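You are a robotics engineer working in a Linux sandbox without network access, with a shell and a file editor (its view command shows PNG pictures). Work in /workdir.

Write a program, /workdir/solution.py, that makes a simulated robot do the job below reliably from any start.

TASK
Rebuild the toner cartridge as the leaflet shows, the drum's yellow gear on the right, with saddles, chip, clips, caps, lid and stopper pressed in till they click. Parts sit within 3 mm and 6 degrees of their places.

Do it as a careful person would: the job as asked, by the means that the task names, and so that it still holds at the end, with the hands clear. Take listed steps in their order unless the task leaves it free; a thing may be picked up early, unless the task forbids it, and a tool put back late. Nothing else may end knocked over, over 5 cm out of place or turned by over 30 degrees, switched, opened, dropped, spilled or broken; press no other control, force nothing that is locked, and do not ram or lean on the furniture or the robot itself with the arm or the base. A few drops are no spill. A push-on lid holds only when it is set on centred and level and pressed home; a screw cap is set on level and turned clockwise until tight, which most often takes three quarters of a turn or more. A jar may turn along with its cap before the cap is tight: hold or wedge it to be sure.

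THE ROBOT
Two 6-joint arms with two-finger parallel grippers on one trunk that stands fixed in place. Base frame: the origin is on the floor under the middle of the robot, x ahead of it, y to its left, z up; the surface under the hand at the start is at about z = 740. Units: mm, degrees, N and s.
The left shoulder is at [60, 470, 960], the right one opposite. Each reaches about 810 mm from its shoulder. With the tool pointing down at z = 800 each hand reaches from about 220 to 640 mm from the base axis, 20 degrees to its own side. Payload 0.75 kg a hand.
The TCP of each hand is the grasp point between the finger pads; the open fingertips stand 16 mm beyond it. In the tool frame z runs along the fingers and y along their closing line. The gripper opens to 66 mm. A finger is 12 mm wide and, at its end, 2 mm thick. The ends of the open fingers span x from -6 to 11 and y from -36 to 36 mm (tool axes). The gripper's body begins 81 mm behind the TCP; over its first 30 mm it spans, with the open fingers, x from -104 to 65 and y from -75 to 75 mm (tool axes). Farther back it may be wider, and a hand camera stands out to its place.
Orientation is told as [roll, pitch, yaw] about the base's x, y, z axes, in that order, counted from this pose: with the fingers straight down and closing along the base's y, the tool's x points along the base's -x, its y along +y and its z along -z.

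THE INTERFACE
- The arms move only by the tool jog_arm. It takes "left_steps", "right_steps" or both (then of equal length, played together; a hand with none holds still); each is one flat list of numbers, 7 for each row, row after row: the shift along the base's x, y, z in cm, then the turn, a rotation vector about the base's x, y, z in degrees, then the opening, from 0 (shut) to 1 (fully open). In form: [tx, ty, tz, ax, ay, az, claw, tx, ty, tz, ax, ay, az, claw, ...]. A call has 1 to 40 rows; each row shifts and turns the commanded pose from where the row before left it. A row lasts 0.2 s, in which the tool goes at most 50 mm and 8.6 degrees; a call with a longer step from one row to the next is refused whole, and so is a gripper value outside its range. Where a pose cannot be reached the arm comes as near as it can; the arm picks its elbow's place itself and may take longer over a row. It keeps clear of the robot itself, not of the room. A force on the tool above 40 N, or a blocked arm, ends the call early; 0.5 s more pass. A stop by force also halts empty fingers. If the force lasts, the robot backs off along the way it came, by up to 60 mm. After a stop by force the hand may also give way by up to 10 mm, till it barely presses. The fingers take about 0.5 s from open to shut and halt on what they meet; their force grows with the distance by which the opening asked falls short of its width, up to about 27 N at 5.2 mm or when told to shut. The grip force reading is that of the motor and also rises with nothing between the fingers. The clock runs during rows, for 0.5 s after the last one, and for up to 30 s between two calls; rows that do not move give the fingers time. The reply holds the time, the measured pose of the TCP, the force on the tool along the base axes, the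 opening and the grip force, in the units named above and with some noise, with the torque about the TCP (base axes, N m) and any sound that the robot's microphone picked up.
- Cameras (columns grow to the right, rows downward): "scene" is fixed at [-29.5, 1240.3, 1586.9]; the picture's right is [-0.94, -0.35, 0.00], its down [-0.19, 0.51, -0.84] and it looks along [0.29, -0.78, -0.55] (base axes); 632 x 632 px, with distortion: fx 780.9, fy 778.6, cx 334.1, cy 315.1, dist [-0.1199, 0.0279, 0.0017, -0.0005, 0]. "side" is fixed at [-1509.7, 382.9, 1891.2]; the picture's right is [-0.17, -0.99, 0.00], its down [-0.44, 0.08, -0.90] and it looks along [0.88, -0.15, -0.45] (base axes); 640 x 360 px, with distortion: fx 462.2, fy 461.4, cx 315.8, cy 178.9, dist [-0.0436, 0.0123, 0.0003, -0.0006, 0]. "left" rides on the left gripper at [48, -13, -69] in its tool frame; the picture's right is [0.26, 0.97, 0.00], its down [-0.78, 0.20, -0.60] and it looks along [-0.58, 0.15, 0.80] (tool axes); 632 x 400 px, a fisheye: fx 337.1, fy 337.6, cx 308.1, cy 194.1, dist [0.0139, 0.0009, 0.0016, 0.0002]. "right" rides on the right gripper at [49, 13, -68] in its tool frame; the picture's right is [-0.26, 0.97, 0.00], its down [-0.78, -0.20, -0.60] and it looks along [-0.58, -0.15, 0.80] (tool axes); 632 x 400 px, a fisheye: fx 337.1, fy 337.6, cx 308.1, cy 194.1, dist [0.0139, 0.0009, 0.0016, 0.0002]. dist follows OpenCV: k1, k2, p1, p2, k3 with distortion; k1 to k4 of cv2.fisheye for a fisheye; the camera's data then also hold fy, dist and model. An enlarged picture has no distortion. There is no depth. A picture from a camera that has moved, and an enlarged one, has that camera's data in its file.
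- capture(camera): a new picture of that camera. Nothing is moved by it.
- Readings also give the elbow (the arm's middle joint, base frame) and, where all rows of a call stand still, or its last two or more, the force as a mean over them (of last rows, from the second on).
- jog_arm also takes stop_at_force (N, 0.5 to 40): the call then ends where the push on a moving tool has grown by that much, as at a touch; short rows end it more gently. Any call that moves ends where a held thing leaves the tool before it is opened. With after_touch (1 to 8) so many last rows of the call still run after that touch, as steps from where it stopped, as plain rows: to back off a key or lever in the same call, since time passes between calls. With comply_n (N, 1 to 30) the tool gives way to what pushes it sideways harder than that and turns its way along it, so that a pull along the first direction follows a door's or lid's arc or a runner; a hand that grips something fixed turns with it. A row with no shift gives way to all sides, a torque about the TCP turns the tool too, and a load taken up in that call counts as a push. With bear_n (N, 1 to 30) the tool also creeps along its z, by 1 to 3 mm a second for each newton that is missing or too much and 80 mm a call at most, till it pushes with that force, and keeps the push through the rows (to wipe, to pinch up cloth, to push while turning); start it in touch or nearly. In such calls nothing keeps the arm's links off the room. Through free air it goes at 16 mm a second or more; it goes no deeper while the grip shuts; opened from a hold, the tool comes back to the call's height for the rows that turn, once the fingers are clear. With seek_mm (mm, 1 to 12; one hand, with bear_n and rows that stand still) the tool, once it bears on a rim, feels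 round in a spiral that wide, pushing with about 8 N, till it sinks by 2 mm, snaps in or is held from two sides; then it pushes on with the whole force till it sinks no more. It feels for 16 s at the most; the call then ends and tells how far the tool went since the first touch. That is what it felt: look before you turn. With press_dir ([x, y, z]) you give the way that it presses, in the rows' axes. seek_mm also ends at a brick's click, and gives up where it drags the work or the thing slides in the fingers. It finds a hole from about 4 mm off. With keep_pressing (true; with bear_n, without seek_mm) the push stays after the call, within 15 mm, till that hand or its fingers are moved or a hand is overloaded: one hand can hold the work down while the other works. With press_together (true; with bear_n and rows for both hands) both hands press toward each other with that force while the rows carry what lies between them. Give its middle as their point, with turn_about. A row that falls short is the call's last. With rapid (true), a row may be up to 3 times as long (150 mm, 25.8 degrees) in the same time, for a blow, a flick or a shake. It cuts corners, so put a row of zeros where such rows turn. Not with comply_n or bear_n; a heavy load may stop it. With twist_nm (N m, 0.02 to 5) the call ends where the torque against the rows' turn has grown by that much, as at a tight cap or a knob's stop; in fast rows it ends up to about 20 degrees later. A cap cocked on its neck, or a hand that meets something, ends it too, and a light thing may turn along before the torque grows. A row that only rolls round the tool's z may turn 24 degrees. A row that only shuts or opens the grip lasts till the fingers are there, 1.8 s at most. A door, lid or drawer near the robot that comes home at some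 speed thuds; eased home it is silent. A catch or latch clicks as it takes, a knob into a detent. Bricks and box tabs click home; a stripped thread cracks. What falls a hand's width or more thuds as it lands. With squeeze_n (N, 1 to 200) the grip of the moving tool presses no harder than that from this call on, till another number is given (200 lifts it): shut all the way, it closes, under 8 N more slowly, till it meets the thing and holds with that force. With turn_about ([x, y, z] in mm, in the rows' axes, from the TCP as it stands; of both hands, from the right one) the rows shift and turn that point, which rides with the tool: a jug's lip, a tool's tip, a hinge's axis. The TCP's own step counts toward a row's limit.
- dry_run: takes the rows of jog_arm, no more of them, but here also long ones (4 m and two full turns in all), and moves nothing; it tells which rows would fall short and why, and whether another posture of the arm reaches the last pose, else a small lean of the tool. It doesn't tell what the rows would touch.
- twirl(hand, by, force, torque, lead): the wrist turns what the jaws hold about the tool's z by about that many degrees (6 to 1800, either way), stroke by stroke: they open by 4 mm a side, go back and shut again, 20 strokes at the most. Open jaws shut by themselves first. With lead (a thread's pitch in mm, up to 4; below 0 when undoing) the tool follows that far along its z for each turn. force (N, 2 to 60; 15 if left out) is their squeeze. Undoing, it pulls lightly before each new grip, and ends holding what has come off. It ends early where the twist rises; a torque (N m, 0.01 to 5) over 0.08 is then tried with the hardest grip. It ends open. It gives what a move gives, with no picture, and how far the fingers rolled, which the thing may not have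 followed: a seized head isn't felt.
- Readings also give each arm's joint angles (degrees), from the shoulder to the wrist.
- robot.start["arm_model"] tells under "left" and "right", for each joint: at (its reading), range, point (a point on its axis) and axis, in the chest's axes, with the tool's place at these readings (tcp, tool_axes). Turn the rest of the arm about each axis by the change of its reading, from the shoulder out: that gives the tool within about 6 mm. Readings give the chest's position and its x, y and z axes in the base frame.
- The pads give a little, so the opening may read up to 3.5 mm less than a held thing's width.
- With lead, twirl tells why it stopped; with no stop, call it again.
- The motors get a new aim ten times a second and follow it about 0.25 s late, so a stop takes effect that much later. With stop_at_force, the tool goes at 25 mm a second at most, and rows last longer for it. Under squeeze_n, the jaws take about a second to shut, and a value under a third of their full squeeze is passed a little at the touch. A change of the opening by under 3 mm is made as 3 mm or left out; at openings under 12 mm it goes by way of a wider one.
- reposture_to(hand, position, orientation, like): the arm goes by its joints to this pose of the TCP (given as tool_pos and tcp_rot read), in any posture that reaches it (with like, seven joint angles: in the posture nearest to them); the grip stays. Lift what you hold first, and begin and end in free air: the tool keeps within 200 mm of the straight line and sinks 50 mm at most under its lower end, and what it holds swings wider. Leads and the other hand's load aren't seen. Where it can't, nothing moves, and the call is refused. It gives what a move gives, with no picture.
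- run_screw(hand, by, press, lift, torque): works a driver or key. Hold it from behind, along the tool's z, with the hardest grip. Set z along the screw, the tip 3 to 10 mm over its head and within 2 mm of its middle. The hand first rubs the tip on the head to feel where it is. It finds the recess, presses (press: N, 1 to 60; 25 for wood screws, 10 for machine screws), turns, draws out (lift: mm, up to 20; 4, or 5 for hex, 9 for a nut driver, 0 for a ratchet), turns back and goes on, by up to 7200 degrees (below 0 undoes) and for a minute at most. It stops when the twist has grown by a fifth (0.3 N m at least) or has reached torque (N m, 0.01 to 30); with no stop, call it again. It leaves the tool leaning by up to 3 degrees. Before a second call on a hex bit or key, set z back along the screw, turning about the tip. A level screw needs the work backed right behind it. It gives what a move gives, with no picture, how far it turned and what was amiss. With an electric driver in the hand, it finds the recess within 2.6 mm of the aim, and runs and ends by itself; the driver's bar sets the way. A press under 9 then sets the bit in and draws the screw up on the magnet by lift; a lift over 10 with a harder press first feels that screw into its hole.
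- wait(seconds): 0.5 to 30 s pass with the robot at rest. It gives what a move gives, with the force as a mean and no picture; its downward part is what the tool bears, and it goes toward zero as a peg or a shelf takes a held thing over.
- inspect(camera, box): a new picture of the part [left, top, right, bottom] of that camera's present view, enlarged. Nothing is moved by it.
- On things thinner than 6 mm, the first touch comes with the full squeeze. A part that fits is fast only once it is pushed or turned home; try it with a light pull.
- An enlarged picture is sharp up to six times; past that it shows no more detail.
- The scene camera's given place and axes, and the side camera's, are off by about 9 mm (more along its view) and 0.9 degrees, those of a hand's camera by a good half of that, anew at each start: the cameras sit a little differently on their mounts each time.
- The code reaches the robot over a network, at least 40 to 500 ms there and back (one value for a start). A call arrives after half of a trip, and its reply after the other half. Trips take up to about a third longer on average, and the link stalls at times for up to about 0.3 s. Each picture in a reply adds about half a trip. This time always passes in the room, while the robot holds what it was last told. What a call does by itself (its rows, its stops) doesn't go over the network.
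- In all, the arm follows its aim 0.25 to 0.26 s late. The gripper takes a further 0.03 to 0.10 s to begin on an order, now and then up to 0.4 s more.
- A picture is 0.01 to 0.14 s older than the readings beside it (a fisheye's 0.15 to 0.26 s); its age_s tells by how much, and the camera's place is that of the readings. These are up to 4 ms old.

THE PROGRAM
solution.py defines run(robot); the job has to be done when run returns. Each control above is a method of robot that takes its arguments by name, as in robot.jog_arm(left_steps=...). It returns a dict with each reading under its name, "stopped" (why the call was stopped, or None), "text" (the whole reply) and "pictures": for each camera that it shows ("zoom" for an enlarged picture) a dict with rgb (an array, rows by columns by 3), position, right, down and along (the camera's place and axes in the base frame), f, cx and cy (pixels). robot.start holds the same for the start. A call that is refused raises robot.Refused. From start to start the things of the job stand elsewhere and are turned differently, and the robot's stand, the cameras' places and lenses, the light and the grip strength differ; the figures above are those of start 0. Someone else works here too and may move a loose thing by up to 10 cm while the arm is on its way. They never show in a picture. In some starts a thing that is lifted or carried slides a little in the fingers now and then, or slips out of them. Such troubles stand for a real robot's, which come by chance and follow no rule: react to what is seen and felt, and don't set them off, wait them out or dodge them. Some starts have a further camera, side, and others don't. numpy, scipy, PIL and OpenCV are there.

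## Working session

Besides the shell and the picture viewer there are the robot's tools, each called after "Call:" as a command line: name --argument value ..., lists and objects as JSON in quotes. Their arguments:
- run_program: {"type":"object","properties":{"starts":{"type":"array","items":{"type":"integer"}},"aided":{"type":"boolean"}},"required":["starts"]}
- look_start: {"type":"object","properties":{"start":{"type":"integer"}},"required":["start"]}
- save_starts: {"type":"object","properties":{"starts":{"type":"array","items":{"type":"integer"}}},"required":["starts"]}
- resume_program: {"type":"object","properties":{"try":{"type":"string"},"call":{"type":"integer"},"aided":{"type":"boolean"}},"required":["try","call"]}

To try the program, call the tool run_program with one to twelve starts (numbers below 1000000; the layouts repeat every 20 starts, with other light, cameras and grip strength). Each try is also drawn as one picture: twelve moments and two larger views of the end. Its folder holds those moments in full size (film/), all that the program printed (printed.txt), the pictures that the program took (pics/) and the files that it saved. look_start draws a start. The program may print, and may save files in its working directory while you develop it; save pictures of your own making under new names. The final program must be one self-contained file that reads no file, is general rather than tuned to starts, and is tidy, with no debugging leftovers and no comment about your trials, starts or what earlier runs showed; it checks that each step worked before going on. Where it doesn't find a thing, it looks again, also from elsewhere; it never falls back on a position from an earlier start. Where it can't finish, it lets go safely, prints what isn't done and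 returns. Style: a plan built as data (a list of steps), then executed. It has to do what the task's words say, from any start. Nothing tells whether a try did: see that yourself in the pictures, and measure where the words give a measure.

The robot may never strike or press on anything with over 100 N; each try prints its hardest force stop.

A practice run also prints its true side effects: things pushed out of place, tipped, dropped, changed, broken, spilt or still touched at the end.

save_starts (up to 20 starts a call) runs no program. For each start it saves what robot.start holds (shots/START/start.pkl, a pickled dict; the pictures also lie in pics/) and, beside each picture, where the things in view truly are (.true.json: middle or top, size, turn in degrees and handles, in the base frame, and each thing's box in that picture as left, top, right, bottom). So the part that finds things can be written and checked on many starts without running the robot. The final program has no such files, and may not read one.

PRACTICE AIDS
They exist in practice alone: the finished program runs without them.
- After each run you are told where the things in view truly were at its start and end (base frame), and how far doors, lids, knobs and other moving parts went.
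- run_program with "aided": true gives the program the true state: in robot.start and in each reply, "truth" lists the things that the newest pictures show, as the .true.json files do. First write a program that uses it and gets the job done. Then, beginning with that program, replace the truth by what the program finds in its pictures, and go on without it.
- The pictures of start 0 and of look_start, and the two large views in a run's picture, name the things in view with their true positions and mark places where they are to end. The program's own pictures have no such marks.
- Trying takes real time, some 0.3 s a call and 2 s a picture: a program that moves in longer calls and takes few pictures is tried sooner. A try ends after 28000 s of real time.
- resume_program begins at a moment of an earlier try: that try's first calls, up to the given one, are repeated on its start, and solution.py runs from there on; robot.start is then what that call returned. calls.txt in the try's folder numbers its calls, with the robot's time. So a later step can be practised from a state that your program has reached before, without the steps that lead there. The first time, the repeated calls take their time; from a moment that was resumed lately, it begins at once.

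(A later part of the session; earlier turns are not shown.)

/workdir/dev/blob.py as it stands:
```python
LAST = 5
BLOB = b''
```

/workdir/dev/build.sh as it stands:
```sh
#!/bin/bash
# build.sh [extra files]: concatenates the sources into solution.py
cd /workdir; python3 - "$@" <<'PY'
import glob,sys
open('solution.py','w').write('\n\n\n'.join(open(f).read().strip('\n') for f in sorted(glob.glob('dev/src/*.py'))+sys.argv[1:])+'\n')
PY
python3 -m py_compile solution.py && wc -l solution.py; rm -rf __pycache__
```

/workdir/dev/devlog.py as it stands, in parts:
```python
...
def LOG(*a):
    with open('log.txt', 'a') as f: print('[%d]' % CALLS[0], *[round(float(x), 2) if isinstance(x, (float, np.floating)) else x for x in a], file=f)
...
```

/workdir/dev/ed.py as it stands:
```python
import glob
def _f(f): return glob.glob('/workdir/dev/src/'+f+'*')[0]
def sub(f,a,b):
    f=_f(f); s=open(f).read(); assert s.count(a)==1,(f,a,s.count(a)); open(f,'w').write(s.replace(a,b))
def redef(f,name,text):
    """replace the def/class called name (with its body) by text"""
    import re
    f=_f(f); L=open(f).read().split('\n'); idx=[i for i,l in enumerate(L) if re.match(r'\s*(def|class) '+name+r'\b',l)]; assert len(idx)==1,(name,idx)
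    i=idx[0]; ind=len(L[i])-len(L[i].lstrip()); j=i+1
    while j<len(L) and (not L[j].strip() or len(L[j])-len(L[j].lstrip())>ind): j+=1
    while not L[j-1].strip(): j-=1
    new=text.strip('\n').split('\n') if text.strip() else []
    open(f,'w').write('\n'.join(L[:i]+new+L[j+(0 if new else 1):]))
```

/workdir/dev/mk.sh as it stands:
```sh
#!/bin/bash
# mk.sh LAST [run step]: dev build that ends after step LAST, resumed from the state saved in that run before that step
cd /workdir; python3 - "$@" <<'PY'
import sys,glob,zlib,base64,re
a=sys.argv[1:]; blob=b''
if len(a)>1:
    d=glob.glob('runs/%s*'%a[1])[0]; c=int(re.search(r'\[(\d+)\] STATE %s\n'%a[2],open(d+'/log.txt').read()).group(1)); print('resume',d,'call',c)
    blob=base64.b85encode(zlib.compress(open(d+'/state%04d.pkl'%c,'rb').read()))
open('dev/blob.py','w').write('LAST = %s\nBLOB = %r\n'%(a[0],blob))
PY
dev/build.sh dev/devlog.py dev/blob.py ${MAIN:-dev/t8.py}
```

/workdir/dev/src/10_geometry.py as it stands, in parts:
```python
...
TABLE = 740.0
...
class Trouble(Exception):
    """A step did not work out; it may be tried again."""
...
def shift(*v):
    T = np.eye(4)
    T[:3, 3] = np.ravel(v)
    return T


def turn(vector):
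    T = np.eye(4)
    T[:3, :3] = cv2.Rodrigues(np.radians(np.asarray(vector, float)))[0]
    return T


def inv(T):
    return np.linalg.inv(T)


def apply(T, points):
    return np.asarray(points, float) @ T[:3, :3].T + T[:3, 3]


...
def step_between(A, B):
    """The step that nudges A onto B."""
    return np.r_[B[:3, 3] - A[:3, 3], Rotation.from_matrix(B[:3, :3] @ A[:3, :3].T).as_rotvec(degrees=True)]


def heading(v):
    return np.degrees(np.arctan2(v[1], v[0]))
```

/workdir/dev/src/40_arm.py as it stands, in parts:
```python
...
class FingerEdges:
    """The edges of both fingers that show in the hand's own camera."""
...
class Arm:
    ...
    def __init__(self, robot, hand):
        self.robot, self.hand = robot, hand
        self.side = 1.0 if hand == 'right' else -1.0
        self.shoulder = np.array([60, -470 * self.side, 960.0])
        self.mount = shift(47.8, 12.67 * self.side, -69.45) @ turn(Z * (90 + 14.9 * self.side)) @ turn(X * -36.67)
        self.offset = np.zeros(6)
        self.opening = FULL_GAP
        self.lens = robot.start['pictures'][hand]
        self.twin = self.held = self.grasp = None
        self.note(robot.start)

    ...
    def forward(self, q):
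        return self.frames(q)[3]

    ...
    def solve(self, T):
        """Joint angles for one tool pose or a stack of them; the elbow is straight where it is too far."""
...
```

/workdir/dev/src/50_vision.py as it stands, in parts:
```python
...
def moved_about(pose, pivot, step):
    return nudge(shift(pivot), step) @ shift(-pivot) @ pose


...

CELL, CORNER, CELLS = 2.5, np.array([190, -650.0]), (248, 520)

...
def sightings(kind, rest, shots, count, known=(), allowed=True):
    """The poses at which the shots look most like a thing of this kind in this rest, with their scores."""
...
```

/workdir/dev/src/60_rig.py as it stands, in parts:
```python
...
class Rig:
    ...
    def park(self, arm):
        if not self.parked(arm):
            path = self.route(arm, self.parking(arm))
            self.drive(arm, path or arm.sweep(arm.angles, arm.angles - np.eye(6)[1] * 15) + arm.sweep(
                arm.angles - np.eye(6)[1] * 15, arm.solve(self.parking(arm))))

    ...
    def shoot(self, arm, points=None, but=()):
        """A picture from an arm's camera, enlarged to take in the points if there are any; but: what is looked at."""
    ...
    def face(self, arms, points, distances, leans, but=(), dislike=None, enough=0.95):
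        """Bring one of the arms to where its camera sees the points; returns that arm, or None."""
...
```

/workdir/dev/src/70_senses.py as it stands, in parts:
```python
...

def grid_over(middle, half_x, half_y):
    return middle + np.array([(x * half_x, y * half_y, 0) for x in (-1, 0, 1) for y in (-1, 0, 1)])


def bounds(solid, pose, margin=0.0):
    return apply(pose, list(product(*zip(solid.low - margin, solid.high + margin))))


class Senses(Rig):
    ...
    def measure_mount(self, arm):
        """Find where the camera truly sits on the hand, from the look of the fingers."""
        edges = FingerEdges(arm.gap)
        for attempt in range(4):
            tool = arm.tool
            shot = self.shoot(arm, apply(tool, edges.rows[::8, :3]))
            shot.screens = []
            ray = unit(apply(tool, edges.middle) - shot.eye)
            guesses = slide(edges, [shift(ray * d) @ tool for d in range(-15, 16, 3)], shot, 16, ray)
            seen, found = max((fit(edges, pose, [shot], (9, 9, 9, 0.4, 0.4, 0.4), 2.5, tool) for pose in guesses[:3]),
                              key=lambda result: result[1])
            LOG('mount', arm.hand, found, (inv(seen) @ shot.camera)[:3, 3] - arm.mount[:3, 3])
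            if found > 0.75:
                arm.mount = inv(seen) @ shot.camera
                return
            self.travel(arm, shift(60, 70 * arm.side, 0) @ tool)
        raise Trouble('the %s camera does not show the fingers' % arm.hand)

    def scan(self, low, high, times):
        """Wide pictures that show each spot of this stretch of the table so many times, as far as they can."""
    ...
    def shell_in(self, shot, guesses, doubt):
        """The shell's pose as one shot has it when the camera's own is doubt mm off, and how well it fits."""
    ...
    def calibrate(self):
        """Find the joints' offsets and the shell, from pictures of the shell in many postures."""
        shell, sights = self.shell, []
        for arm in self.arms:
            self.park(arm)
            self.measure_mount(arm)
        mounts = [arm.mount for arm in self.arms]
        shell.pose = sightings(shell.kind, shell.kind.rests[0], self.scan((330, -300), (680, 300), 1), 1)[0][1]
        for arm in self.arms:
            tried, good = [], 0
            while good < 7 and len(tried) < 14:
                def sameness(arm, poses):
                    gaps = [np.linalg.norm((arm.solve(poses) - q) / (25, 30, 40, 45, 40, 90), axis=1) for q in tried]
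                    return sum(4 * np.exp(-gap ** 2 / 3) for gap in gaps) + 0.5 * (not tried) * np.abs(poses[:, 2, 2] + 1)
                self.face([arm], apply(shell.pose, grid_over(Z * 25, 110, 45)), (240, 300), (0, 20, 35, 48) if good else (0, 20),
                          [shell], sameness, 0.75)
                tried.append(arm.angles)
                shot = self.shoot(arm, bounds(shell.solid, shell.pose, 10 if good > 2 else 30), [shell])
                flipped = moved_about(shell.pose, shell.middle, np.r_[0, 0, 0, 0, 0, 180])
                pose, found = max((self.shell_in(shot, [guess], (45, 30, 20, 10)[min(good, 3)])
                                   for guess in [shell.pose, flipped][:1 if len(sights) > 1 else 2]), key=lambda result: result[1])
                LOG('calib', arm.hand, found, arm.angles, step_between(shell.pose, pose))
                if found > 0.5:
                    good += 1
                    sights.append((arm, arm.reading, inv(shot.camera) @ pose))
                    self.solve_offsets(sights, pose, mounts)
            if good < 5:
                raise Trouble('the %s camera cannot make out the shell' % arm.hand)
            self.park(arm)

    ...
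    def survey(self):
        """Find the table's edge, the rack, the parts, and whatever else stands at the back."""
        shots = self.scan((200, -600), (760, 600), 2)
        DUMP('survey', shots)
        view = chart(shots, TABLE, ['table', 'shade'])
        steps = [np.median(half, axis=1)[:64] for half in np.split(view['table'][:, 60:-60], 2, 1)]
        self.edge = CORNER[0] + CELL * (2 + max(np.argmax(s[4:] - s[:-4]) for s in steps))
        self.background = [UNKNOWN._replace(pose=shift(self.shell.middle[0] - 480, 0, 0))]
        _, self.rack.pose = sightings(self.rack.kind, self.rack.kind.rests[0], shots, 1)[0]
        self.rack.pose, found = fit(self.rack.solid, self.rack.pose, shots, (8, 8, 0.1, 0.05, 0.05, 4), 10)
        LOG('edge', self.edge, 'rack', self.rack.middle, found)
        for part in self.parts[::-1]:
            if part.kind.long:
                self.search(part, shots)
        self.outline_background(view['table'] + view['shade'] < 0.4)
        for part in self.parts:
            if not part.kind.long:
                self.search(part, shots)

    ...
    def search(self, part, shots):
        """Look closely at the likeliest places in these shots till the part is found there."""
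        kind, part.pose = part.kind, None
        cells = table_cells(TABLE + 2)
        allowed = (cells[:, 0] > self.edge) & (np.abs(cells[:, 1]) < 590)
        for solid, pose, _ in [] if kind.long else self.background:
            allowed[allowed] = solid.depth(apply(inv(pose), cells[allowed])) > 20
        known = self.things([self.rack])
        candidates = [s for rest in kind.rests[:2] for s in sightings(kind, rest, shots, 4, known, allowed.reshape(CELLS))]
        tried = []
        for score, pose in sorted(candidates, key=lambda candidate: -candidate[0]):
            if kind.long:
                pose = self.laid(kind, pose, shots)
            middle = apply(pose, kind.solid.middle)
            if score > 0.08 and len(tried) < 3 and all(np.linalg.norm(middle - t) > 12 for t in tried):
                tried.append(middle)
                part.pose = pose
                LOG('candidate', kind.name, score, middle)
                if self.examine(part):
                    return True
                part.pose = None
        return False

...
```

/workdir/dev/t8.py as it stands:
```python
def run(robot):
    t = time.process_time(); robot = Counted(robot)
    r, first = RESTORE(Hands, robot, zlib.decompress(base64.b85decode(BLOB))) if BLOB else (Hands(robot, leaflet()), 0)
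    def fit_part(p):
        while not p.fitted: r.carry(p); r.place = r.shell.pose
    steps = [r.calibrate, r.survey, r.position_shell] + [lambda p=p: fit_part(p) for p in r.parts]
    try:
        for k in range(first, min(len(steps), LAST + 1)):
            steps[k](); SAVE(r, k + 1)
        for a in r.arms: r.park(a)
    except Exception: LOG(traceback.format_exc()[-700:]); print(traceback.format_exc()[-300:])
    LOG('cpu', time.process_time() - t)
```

View /workdir/dev/m.png

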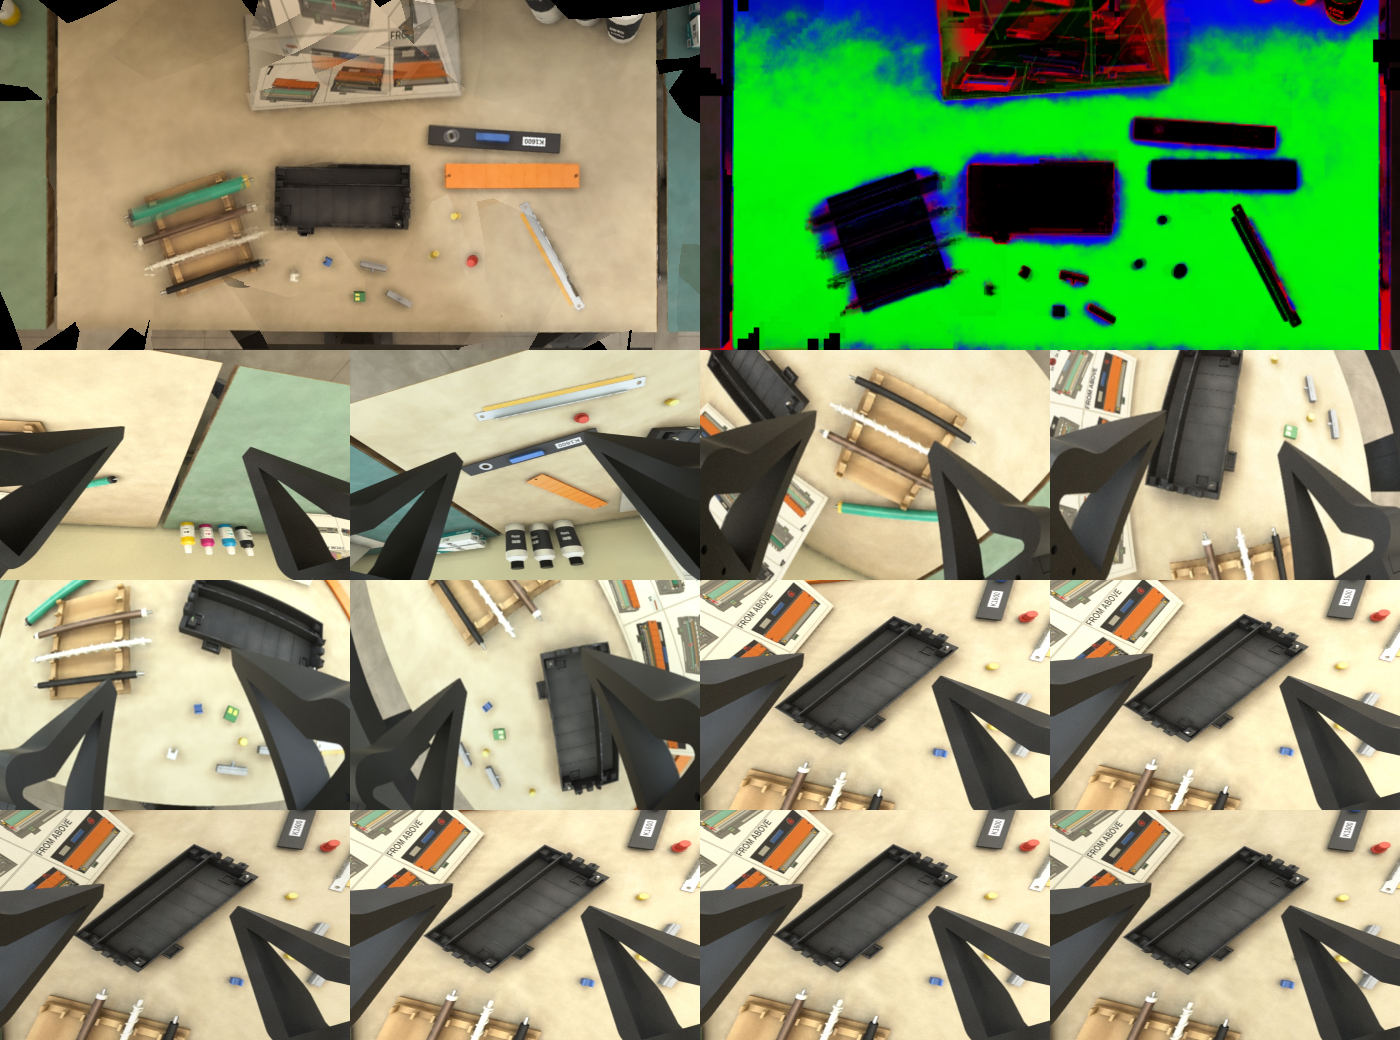

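```bash
cd /workdir; export OMP_NUM_THREADS=1 OPENBLAS_NUM_THREADS=1; python3 - <<'E'
exec(open('/workdir/dev/ed.py').read())
sub('50',"np.array([190, -650.0]), (248, 520)","np.array([150, -600.0]), (256, 480)")
sub('70',"""        steps = [np.median(half, axis=1)[:64] for half in np.split(view['table'][:, 60:-60], 2, 1)]
        self.edge = CORNER[0] + CELL * (2 + max(np.argmax(s[4:] - s[:-4]) for s in steps))
""","""        bare = np.median(view['table'][:80, 60:-60], axis=1)
        self.edge = CORNER[0] + CELL * (3 + np.argmax(np.cumsum(0.4 - bare)))
""")
sub('70',"self.scan((200, -600), (760, 600), 2)","self.scan((180, -580), (740, 580), 2)")
sub('70',"(np.abs(cells[:, 1]) < 590)","(cells[:, 0] < 760) & (np.abs(cells[:, 1]) < 580)")
sub('70',"len(tried) < 3 and","len(tried) < 4 and")
redef('70','calibrate','''
    def shell_anywhere(self, arm):
        """Find the shell wherever it stands in the view of an arm's camera."""
        shell = self.shell
        _, pose = sightings(shell.kind, shell.kind.rests[0], [self.shoot(arm)], 1)[0]
        shot = self.shoot(arm, bounds(shell.solid, pose, 25))
        flipped = moved_about(pose, apply(pose, shell.solid.middle), np.r_[0, 0, 0, 0, 0, 180])
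        return max((self.shell_in(shot, [guess], 35) for guess in (pose, flipped)), key=lambda result: result[1])

    def calibrate(self):
        """Find the joints' offsets and the shell, from pictures of the shell in many postures."""
        shell, (left, right), sights = self.shell, self.arms, []
        for arm in self.arms:
            self.park(arm)
        for arm in self.arms:
            self.measure_mount(arm)
        shell.pose = None
        shell.pose = sightings(shell.kind, shell.kind.rests[0], self.scan((330, -300), (680, 300), 1), 1)[0][1]
        for arm, wanted in ((left, 7), (right, 7), (left, 8)):
            failed = []
            while (good := sum(sight.arm is arm for sight in sights)) < wanted:
                def sameness(arm, poses):
                    postures = failed + [sight.reading for sight in sights if sight.arm is arm]
                    gaps = [np.linalg.norm((arm.solve(poses) - q) / (25, 30, 40, 45, 40, 90), axis=1) for q in postures]
                    return sum(4 * np.exp(-gap ** 2 / 3) for gap in gaps)

                self.face([arm], apply(shell.pose, grid_over(Z * 25, 110, 45)), (240, 300), (0, 20, 35, 48) if good else (0, 20, 30),
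                          [shell], sameness, 0.75)
                shot = self.shoot(arm, bounds(shell.solid, shell.pose, 10 if good > 2 else 30))
                pose, found = self.shell_in(shot, [shell.pose], (45, 30, 20, 10)[min(good, 3)]) if sights else (None, 0)
                if found < 0.5:
                    pose, found = self.shell_anywhere(arm)
                LOG('calib', arm.hand, found, arm.angles, step_between(shell.pose, pose))
                if found < 0.5:
                    failed.append(arm.reading)
                    if len(failed) > 4:
                        raise Trouble('the %s camera cannot make out the shell' % arm.hand)
                    continue
                sights.append(Sight(arm, arm.reading, inv(shot.camera) @ pose))
                if self.solve_offsets(sights, pose) > 6:
                    raise Trouble('the shell has been moved')
            self.park(arm)
''')
redef('70','solve_offsets','''
    def solve_offsets(self, sights, latest):
        """Set the joint offsets, the cameras' slight turns and the shell's pose that explain the sights best.
        Returns the worst misfit in mm."""
        def unpack(x):
            errors = {arm: (e[:6], moved_about(arm.seen_mount, FingerEdges.middle, np.r_[0, 0, 0, e[6:]]))
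                      for arm, e in zip(self.arms, x[3:].reshape(2, 9))}
            return shift(x[0], x[1], TABLE) @ turn(Z * x[2]), errors

        def misfits(pose, errors):
            return np.array([step_between(pose, arm.forward(reading + errors[arm][0]) @ errors[arm][1] @ local)
                             for arm, reading, local in sights])

        def residuals(x):
            seen = misfits(*unpack(x)) / (0.7, 0.7, 0.7, 0.25, 0.25, 0.2)
            soften = (1 + (seen ** 2).sum(1, keepdims=True) / 12) ** -0.35
            return np.r_[(seen * soften).ravel(), x[3:] / np.tile((0.6, 0.8, 0.8, 2, 2, 3, 0.2, 0.2, 0.2), 2)]

        start = np.r_[latest[:2, 3], heading(latest[:, 0]), np.ravel([np.r_[arm.offset, 0, 0, 0] for arm in self.arms])]
        self.shell.pose, errors = unpack(least_squares(residuals, start).x)
        for arm in self.arms:
            arm.offset, arm.mount = errors[arm]
        LOG('  solved', [a.offset for a in self.arms], np.linalg.norm(misfits(self.shell.pose, errors)[:, :3], axis=1).max(), np.sqrt((misfits(self.shell.pose, errors) ** 2).mean(0)))
        return np.linalg.norm(misfits(self.shell.pose, errors)[:, :3], axis=1).max()
''')
sub('70',"arm.mount = inv(seen) @ shot.camera\n","arm.mount = arm.seen_mount = inv(seen) @ shot.camera\n")
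sub('70',"def grid_over(","# The shell's pose in the frame of an arm's camera, at these joint readings.\nSight = namedtuple('Sight', 'arm reading local')\n\n\ndef grid_over(")
sub('40',"self.mount = shift(47.8","self.mount = self.seen_mount = shift(47.8")
s=open('dev/t8.py').read()
s=s.replace("    steps = [r.calibrate,","""    def cal():
        for k in range(3):
            try: return r.calibrate()
            except Trouble as e: LOG('TROUBLE', e)
    steps = [cal,""")
open('dev/t8.py','w').write(s)
E
dev/mk.sh 5
```

```text
1578 solution.py
```

Call:
run_program --starts '[16,22,34]'

```text
start 16: the program ran to its end; ended at 1138 s after 299 calls; force stops 0; side effects: tc shell is still touched; picture: runs/023_start16/film.png
truly, at the start (base frame, mm): cartridge shell middle [452.0, 20.0, 763.0], turned -91.0 degrees; charge roller middle [311.0, 276.0, 762.0], turned -71.0 degrees; toner auger middle [360.0, 292.0, 763.0], turned -71.0 degrees; developer roller middle [409.0, 309.0, 763.0], turned -71.0 degrees; imaging drum middle [459.0, 326.0, 768.0], turned -71.0 degrees; drum wiper middle [341.0, -397.0, 746.0], turned 29.0 degrees; drum cover middle [503.0, -320.0, 745.0], turned -90.0 degrees; white roller saddle middle [307.0, 114.0, 746.0], turned 85.0 degrees; wiper clip middle [423.0, -208.0, 746.0], turned 97.0 degrees; bearing cap middle [318.0, -42.0, 746.0], turned 168.0 degrees; blue roller saddle middle [332.0, 46.0, 746.0], turned -117.0 degrees; wiper clip middle [345.0, -162.0, 746.0], turned 109.0 degrees; bearing cap middle [258.0, -93.0, 750.0], turned -28.0 degrees; counter chip middle [262.0, -16.0, 744.0], turned 178.0 degrees; hopper lid middle [574.0, -284.0, 750.0], turned 87.0 degrees; hopper stopper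 middle [335.0, -242.0, 750.0], turned -112.0 degrees
truly, at the end (base frame, mm): cartridge shell middle [392.0, -28.0, 763.0], turned -89.0 degrees; charge roller middle [311.0, 276.0, 762.0], turned -71.0 degrees; toner auger middle [360.0, 292.0, 763.0], turned -71.0 degrees; developer roller middle [409.0, 309.0, 763.0], turned -71.0 degrees; imaging drum middle [459.0, 326.0, 768.0], turned -71.0 degrees; drum wiper middle [341.0, -397.0, 746.0], turned 29.0 degrees; drum cover middle [503.0, -320.0, 745.0], turned -90.0 degrees; white roller saddle middle [376.0, 85.0, 756.0], turned -88.0 degrees; wiper clip middle [423.0, -208.0, 746.0], turned 97.0 degrees; bearing cap middle [225.0, 47.0, 746.0], turned -6.0 degrees; blue roller saddle middle [286.0, 47.0, 746.0], turned -158.0 degrees; wiper clip middle [345.0, -167.0, 746.0], turned 108.0 degrees; bearing cap middle [258.0, -93.0, 750.0], turned -28.0 degrees; counter chip middle [332.0, 41.0, 758.0], turned 91.0 degrees; hopper lid middle [574.0, -284.0, 750.0], turned 87.0 degrees; hopper stopper middle [335.0, -242.0, 750.0], turned -112.0 degrees
~~~~~~~~~~^^^^^^^^^^^^
  File "solution.py", line 1398, in watch
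    seen = [self.shell_seen(shot) for shot in shots]
            ~~~~~~~~~~~~~~~^^^^^^
  File "solution.py", line 1391, in shell_seen
    raise Trouble('the shell is not where it was')
<run_path>.Trouble: the shell is not where it was

start 22: the program ran to its end; ended at 729 s after 166 calls; force stops 0; side effects: none; picture: runs/023_start22/film.png
truly, at the start (base frame, mm): cartridge shell middle [539.0, -137.0, 763.0], turned -107.0 degrees; charge roller middle [437.0, 168.0, 762.0], turned -83.0 degrees; toner auger middle [489.0, 174.0, 763.0], turned -83.0 degrees; developer roller middle [540.0, 180.0, 763.0], turned -83.0 degrees; imaging drum middle [635.0, 256.0, 752.0], turned -58.0 degrees; drum wiper middle [327.0, -387.0, 746.0], turned 87.0 degrees; drum cover middle [659.0, -421.0, 745.0], turned 28.0 degrees; white roller saddle middle [331.0, 6.0, 746.0], turned 166.0 degrees; wiper clip middle [352.0, -107.0, 746.0], turned 167.0 degrees; bearing cap middle [311.0, -93.0, 746.0], turned -7.0 degrees; blue roller saddle middle [401.0, -32.0, 747.0], turned -80.0 degrees; wiper clip middle [392.0, -230.0, 746.0], turned 140.0 degrees; bearing cap middle [340.0, -163.0, 746.0], turned -7.0 degrees; counter chip middle [395.0, -87.0, 744.0], turned 68.0 degrees; hopper lid middle [446.0, -470.0, 750.0], turned -83.0 degrees; hopper stopper middle [379.0, -360.0, 750.0], turned -96.0 degrees
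truly, at the end (base frame, mm): cartridge shell middle [539.0, -137.0, 763.0], turned -107.0 degrees; charge roller middle [437.0, 168.0, 762.0], turned -83.0 degrees; toner auger middle [489.0, 174.0, 763.0], turned -83.0 degrees; developer roller middle [540.0, 180.0, 763.0], turned -83.0 degrees; imaging drum middle [635.0, 256.0, 752.0], turned -58.0 degrees; drum wiper middle [327.0, -387.0, 746.0], turned 87.0 degrees; drum cover middle [659.0, -421.0, 745.0], turned 28.0 degrees; white roller saddle middle [331.0, 6.0, 746.0], turned 166.0 degrees; wiper clip middle [352.0, -107.0, 746.0], turned 167.0 degrees; bearing cap middle [311.0, -93.0, 746.0], turned -7.0 degrees; blue roller saddle middle [401.0, -32.0, 747.0], turned -80.0 degrees; wiper clip middle [392.0, -230.0, 746.0], turned 140.0 degrees; bearing cap middle [340.0, -163.0, 746.0], turned -7.0 degrees; counter chip middle [276.0, -170.0, 744.0], turned 68.0 degrees; hopper lid middle [446.0, -470.0, 750.0], turned -83.0 degrees; hopper stopper middle [379.0, -360.0, 750.0], turned -96.0 degrees
^^^^
  File "solution.py", line 192, in touches
    centre = apply(mover.pose, mover.solid.middle)
  File "solution.py", line 41, in apply
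    return np.asarray(points, float) @ T[:3, :3].T + T[:3, 3]
                                       ~^^^^^^^^
TypeError: 'NoneType' object is not subscriptable

start 34: the program ran to its end; ended at 758 s after 182 calls; force stops 0; side effects: none; picture: runs/023_start34/film.png
truly, at the start (base frame, mm): cartridge shell middle [559.0, 19.0, 763.0], turned -70.0 degrees; charge roller middle [493.0, 311.0, 762.0], turned -74.0 degrees; toner auger middle [543.0, 325.0, 763.0], turned -74.0 degrees; developer roller middle [593.0, 339.0, 763.0], turned -74.0 degrees; imaging drum middle [643.0, 353.0, 768.0], turned -74.0 degrees; drum wiper middle [425.0, -326.0, 746.0], turned -88.0 degrees; drum cover middle [629.0, -349.0, 745.0], turned -97.0 degrees; white roller saddle middle [421.0, 148.0, 747.0], turned -99.0 degrees; wiper clip middle [409.0, 19.0, 746.0], turned -57.0 degrees; bearing cap middle [345.0, 23.0, 746.0], turned 125.0 degrees; blue roller saddle middle [390.0, 105.0, 746.0], turned -43.0 degrees; wiper clip middle [400.0, -145.0, 746.0], turned 7.0 degrees; bearing cap middle [333.0, -159.0, 746.0], turned 111.0 degrees; counter chip middle [402.0, -25.0, 751.0], turned -77.0 degrees; hopper lid middle [508.0, -358.0, 750.0], turned 76.0 degrees; hopper stopper middle [357.0, -290.0, 750.0], turned 24.0 degrees
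truly, at the end (base frame, mm): cartridge shell middle [559.0, 19.0, 763.0], turned -70.0 degrees; charge roller middle [493.0, 311.0, 762.0], turned -74.0 degrees; toner auger middle [543.0, 325.0, 763.0], turned -74.0 degrees; developer roller middle [593.0, 339.0, 763.0], turned -74.0 degrees; imaging drum middle [643.0, 353.0, 768.0], turned -74.0 degrees; drum wiper middle [425.0, -326.0, 746.0], turned -88.0 degrees; drum cover middle [629.0, -349.0, 745.0], turned -97.0 degrees; white roller saddle middle [421.0, 148.0, 747.0], turned -99.0 degrees; wiper clip middle [409.0, 19.0, 746.0], turned -57.0 degrees; bearing cap middle [345.0, 23.0, 746.0], turned 125.0 degrees; blue roller saddle middle [390.0, 105.0, 746.0], turned -43.0 degrees; wiper clip middle [400.0, -145.0, 746.0], turned 7.0 degrees; bearing cap middle [333.0, -159.0, 746.0], turned 111.0 degrees; counter chip middle [327.0, -57.0, 751.0], turned -157.0 degrees; hopper lid middle [508.0, -358.0, 750.0], turned 76.0 degrees; hopper stopper middle [357.0, -290.0, 750.0], turned 24.0 degrees
^^^^^^^^^^^^^
  File "solution.py", line 1461, in carry
    self.take(part, transfer)
    ~~~~~~~~~^^^^^^^^^^^^^^^^
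  File "solution.py", line 1340, in take
    raise Trouble('the fingers met something beside the %s' % part.name)
<run_path>.Trouble: the fingers met something beside the white saddle
```

```bash
cd /workdir; wc -l dev/src/*.py dev/*.py | tail -60; ls runs | tail -8; cat dev/mk.sh; cat dev/devlog.py; cat dev/t8.py
```

```text
    58 dev/src/10_geometry.py
   142 dev/src/20_solid.py
   145 dev/src/30_parts.py
   150 dev/src/40_arm.py
   246 dev/src/50_vision.py
   133 dev/src/60_rig.py
   241 dev/src/70_senses.py
   157 dev/src/75_planner.py
   199 dev/src/80_hands.py
    21 dev/src/90_plan.py
    61 dev/ba.py
    49 dev/base.py
     2 dev/blob.py
    88 dev/cal.py
    47 dev/devlog.py
    13 dev/ed.py
    26 dev/ffing.py
    21 dev/ffing0.py
    15 dev/ffing2.py
    12 dev/fhand.py
    26 dev/fkin.py
    29 dev/fkin2.py
    16 dev/fkin3.py
    29 dev/fkin4.py
    17 dev/flong.py
     7 dev/frack.py
    17 dev/froll.py
    31 dev/fshell.py
    38 dev/fsmall.py
    85 dev/geo.py
    60 dev/kin.py
    40 dev/lib.py
    12 dev/mont.py
    31 dev/paints.py
    25 dev/photo.py
    30 dev/plansim.py
    12 dev/plot.py
    12 dev/sheet.py
    14 dev/t1.py
    27 dev/t2.py
    21 dev/t3.py
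    19 dev/t4.py
    15 dev/t5.py
    17 dev/t6.py
    18 dev/t7.py
    16 dev/t8.py
    15 dev/true16.py
     8 dev/v1.py
     9 dev/wire.py
    15 dev/zm.py
  2537 total
021_start34
021_start38
022_start16
022_start22
022_start34
023_start16
023_start22
023_start34
#!/bin/bash
# mk.sh LAST [run step]: dev build that ends after step LAST, resumed from the state saved in that run before that step
cd /workdir; python3 - "$@" <<'PY'
import sys,glob,zlib,base64,re
a=sys.argv[1:]; blob=b''
if len(a)>1:
    d=glob.glob('runs/%s*'%a[1])[0]; c=int(re.search(r'\[(\d+)\] STATE %s\n'%a[2],open(d+'/log.txt').read()).group(1)); print('resume',d,'call',c)
    blob=base64.b85encode(zlib.compress(open(d+'/state%04d.pkl'%c,'rb').read()))
open('dev/blob.py','w').write('LAST = %s\nBLOB = %r\n'%(a[0],blob))
PY
dev/build.sh dev/devlog.py dev/blob.py ${MAIN:-dev/t8.py}
import pickle, time, traceback, os
np.set_printoptions(precision=2, suppress=True, linewidth=220)
CALLS = [0]
def LOG(*a):
    with open('log.txt', 'a') as f: print('[%d]' % CALLS[0], *[round(float(x), 2) if isinstance(x, (float, np.floating)) else x for x in a], file=f)
def _plain(o):
    if isinstance(o, View):
        names = {id(k.solid): n for n, k in KINDS.items()}; names.update({id(globals()[n]): n for n in ('FINGER', 'PALM', 'UPPER_LINK', 'FORE_LINK')})
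        return dict(shot=True, lens={k: (cv2.imencode('.png', v)[1] if k == 'rgb' else v) for k, v in o.lens.items()}, camera=o.camera, screens=[(names[id(b.solid)], b.pose, b.margin) for b in o.screens])
    return [_plain(x) for x in o] if isinstance(o, (list, tuple)) else o
def DUMP(tag, o):
    with open('dump.pkl', 'ab') as f: pickle.dump((tag, CALLS[0], _plain(o)), f)
class Counted:
    def __init__(s, robot): s.r = robot; s.start = robot.start; s.Refused = robot.Refused
    def __getattr__(s, name):
        def call(**k):
            CALLS[0] += 1
            return getattr(s.r, name)(**k)
        return call
def SAID(reply): return [l for l in reply['text'].split('\n') if not l.startswith(('left', 'right', 'time_s', 'chest', 'head'))]
import io, zlib, base64
def _statics():
    d = {('kind', n): k for n, k in KINDS.items()}; d.update({('solid', n): k.solid for n, k in KINDS.items()}); d['unknown'] = UNKNOWN.solid
    return d
def SAVE(rig, step):
    ids = {id(v): k for k, v in _statics().items()}; ids[id(rig.robot)] = 'robot'
    class P(pickle.Pickler):
        def persistent_id(s, o):
            if id(o) in ids: return ids[id(o)]
            if isinstance(o, Solid): return ('pieces', [tuple(p) for p in o.pieces])
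            if isinstance(o, np.ndarray) and o.ndim == 3 and o.dtype == 'u1': return ('zeros', o.shape)
    plain = dict(rig={k: v for k, v in vars(rig).items() if k not in ('arms', 'parts', 'shell', 'rack', 'background')}, background=[tuple(b) for b in rig.background],
                 arms=[{k: v for k, v in vars(a).items() if k not in ('twin', 'held', 'reply')} for a in rig.arms], parts=[(p.pose, p.fitted) for p in [rig.shell, rig.rack, *rig.parts]], step=step, calls=CALLS[0])
    b = io.BytesIO(); P(b).dump(plain); open('state%04d.pkl' % CALLS[0], 'wb').write(b.getvalue()); LOG('STATE', step)
def RESTORE(cls, robot, blob):
    class U(pickle.Unpickler):
        def persistent_load(s, k):
            if k == 'robot': return robot
            if k[0] == 'pieces': return Solid([Piece(*p) for p in k[1]], 200)
            if k[0] == 'zeros': return np.zeros(k[1], 'u1')
            return _statics()[k]
    s = U(io.BytesIO(blob)).load(); start = robot.start
    robot.start = dict(pictures=dict(left=None, right=None), **{h + k: v for h in ('left', 'right') for k, v in (('_tcp_rot', [0, 0, 0]), ('_tool_pos', [300, 0, 900]), ('_finger_gap', 66))})
    rig = cls(robot, leaflet()); vars(rig).update(s['rig']); rig.background = [Body(*b) for b in s['background']]
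    for a, v in zip(rig.arms, s['arms']): vars(a).update(v)
    for p, (pose, fitted) in zip([rig.shell, rig.rack, *rig.parts], s['parts']): p.pose, p.fitted = pose, fitted
    CALLS[0] = s['calls']; return rig, s['step']
def run(robot):
    t = time.process_time(); robot = Counted(robot)
    r, first = RESTORE(Hands, robot, zlib.decompress(base64.b85decode(BLOB))) if BLOB else (Hands(robot, leaflet()), 0)
    def fit_part(p):
        while not p.fitted: r.carry(p); r.place = r.shell.pose
    def cal():
        for k in range(3):
            try: return r.calibrate()
            except Trouble as e: LOG('TROUBLE', e)
    steps = [cal, r.survey, r.position_shell] + [lambda p=p: fit_part(p) for p in r.parts]
    try:
        for k in range(first, min(len(steps), LAST + 1)):
            steps[k](); SAVE(r, k + 1)
        for a in r.arms: r.park(a)
    except Exception: LOG(traceback.format_exc()[-700:]); print(traceback.format_exc()[-300:])
    LOG('cpu', time.process_time() - t)
```

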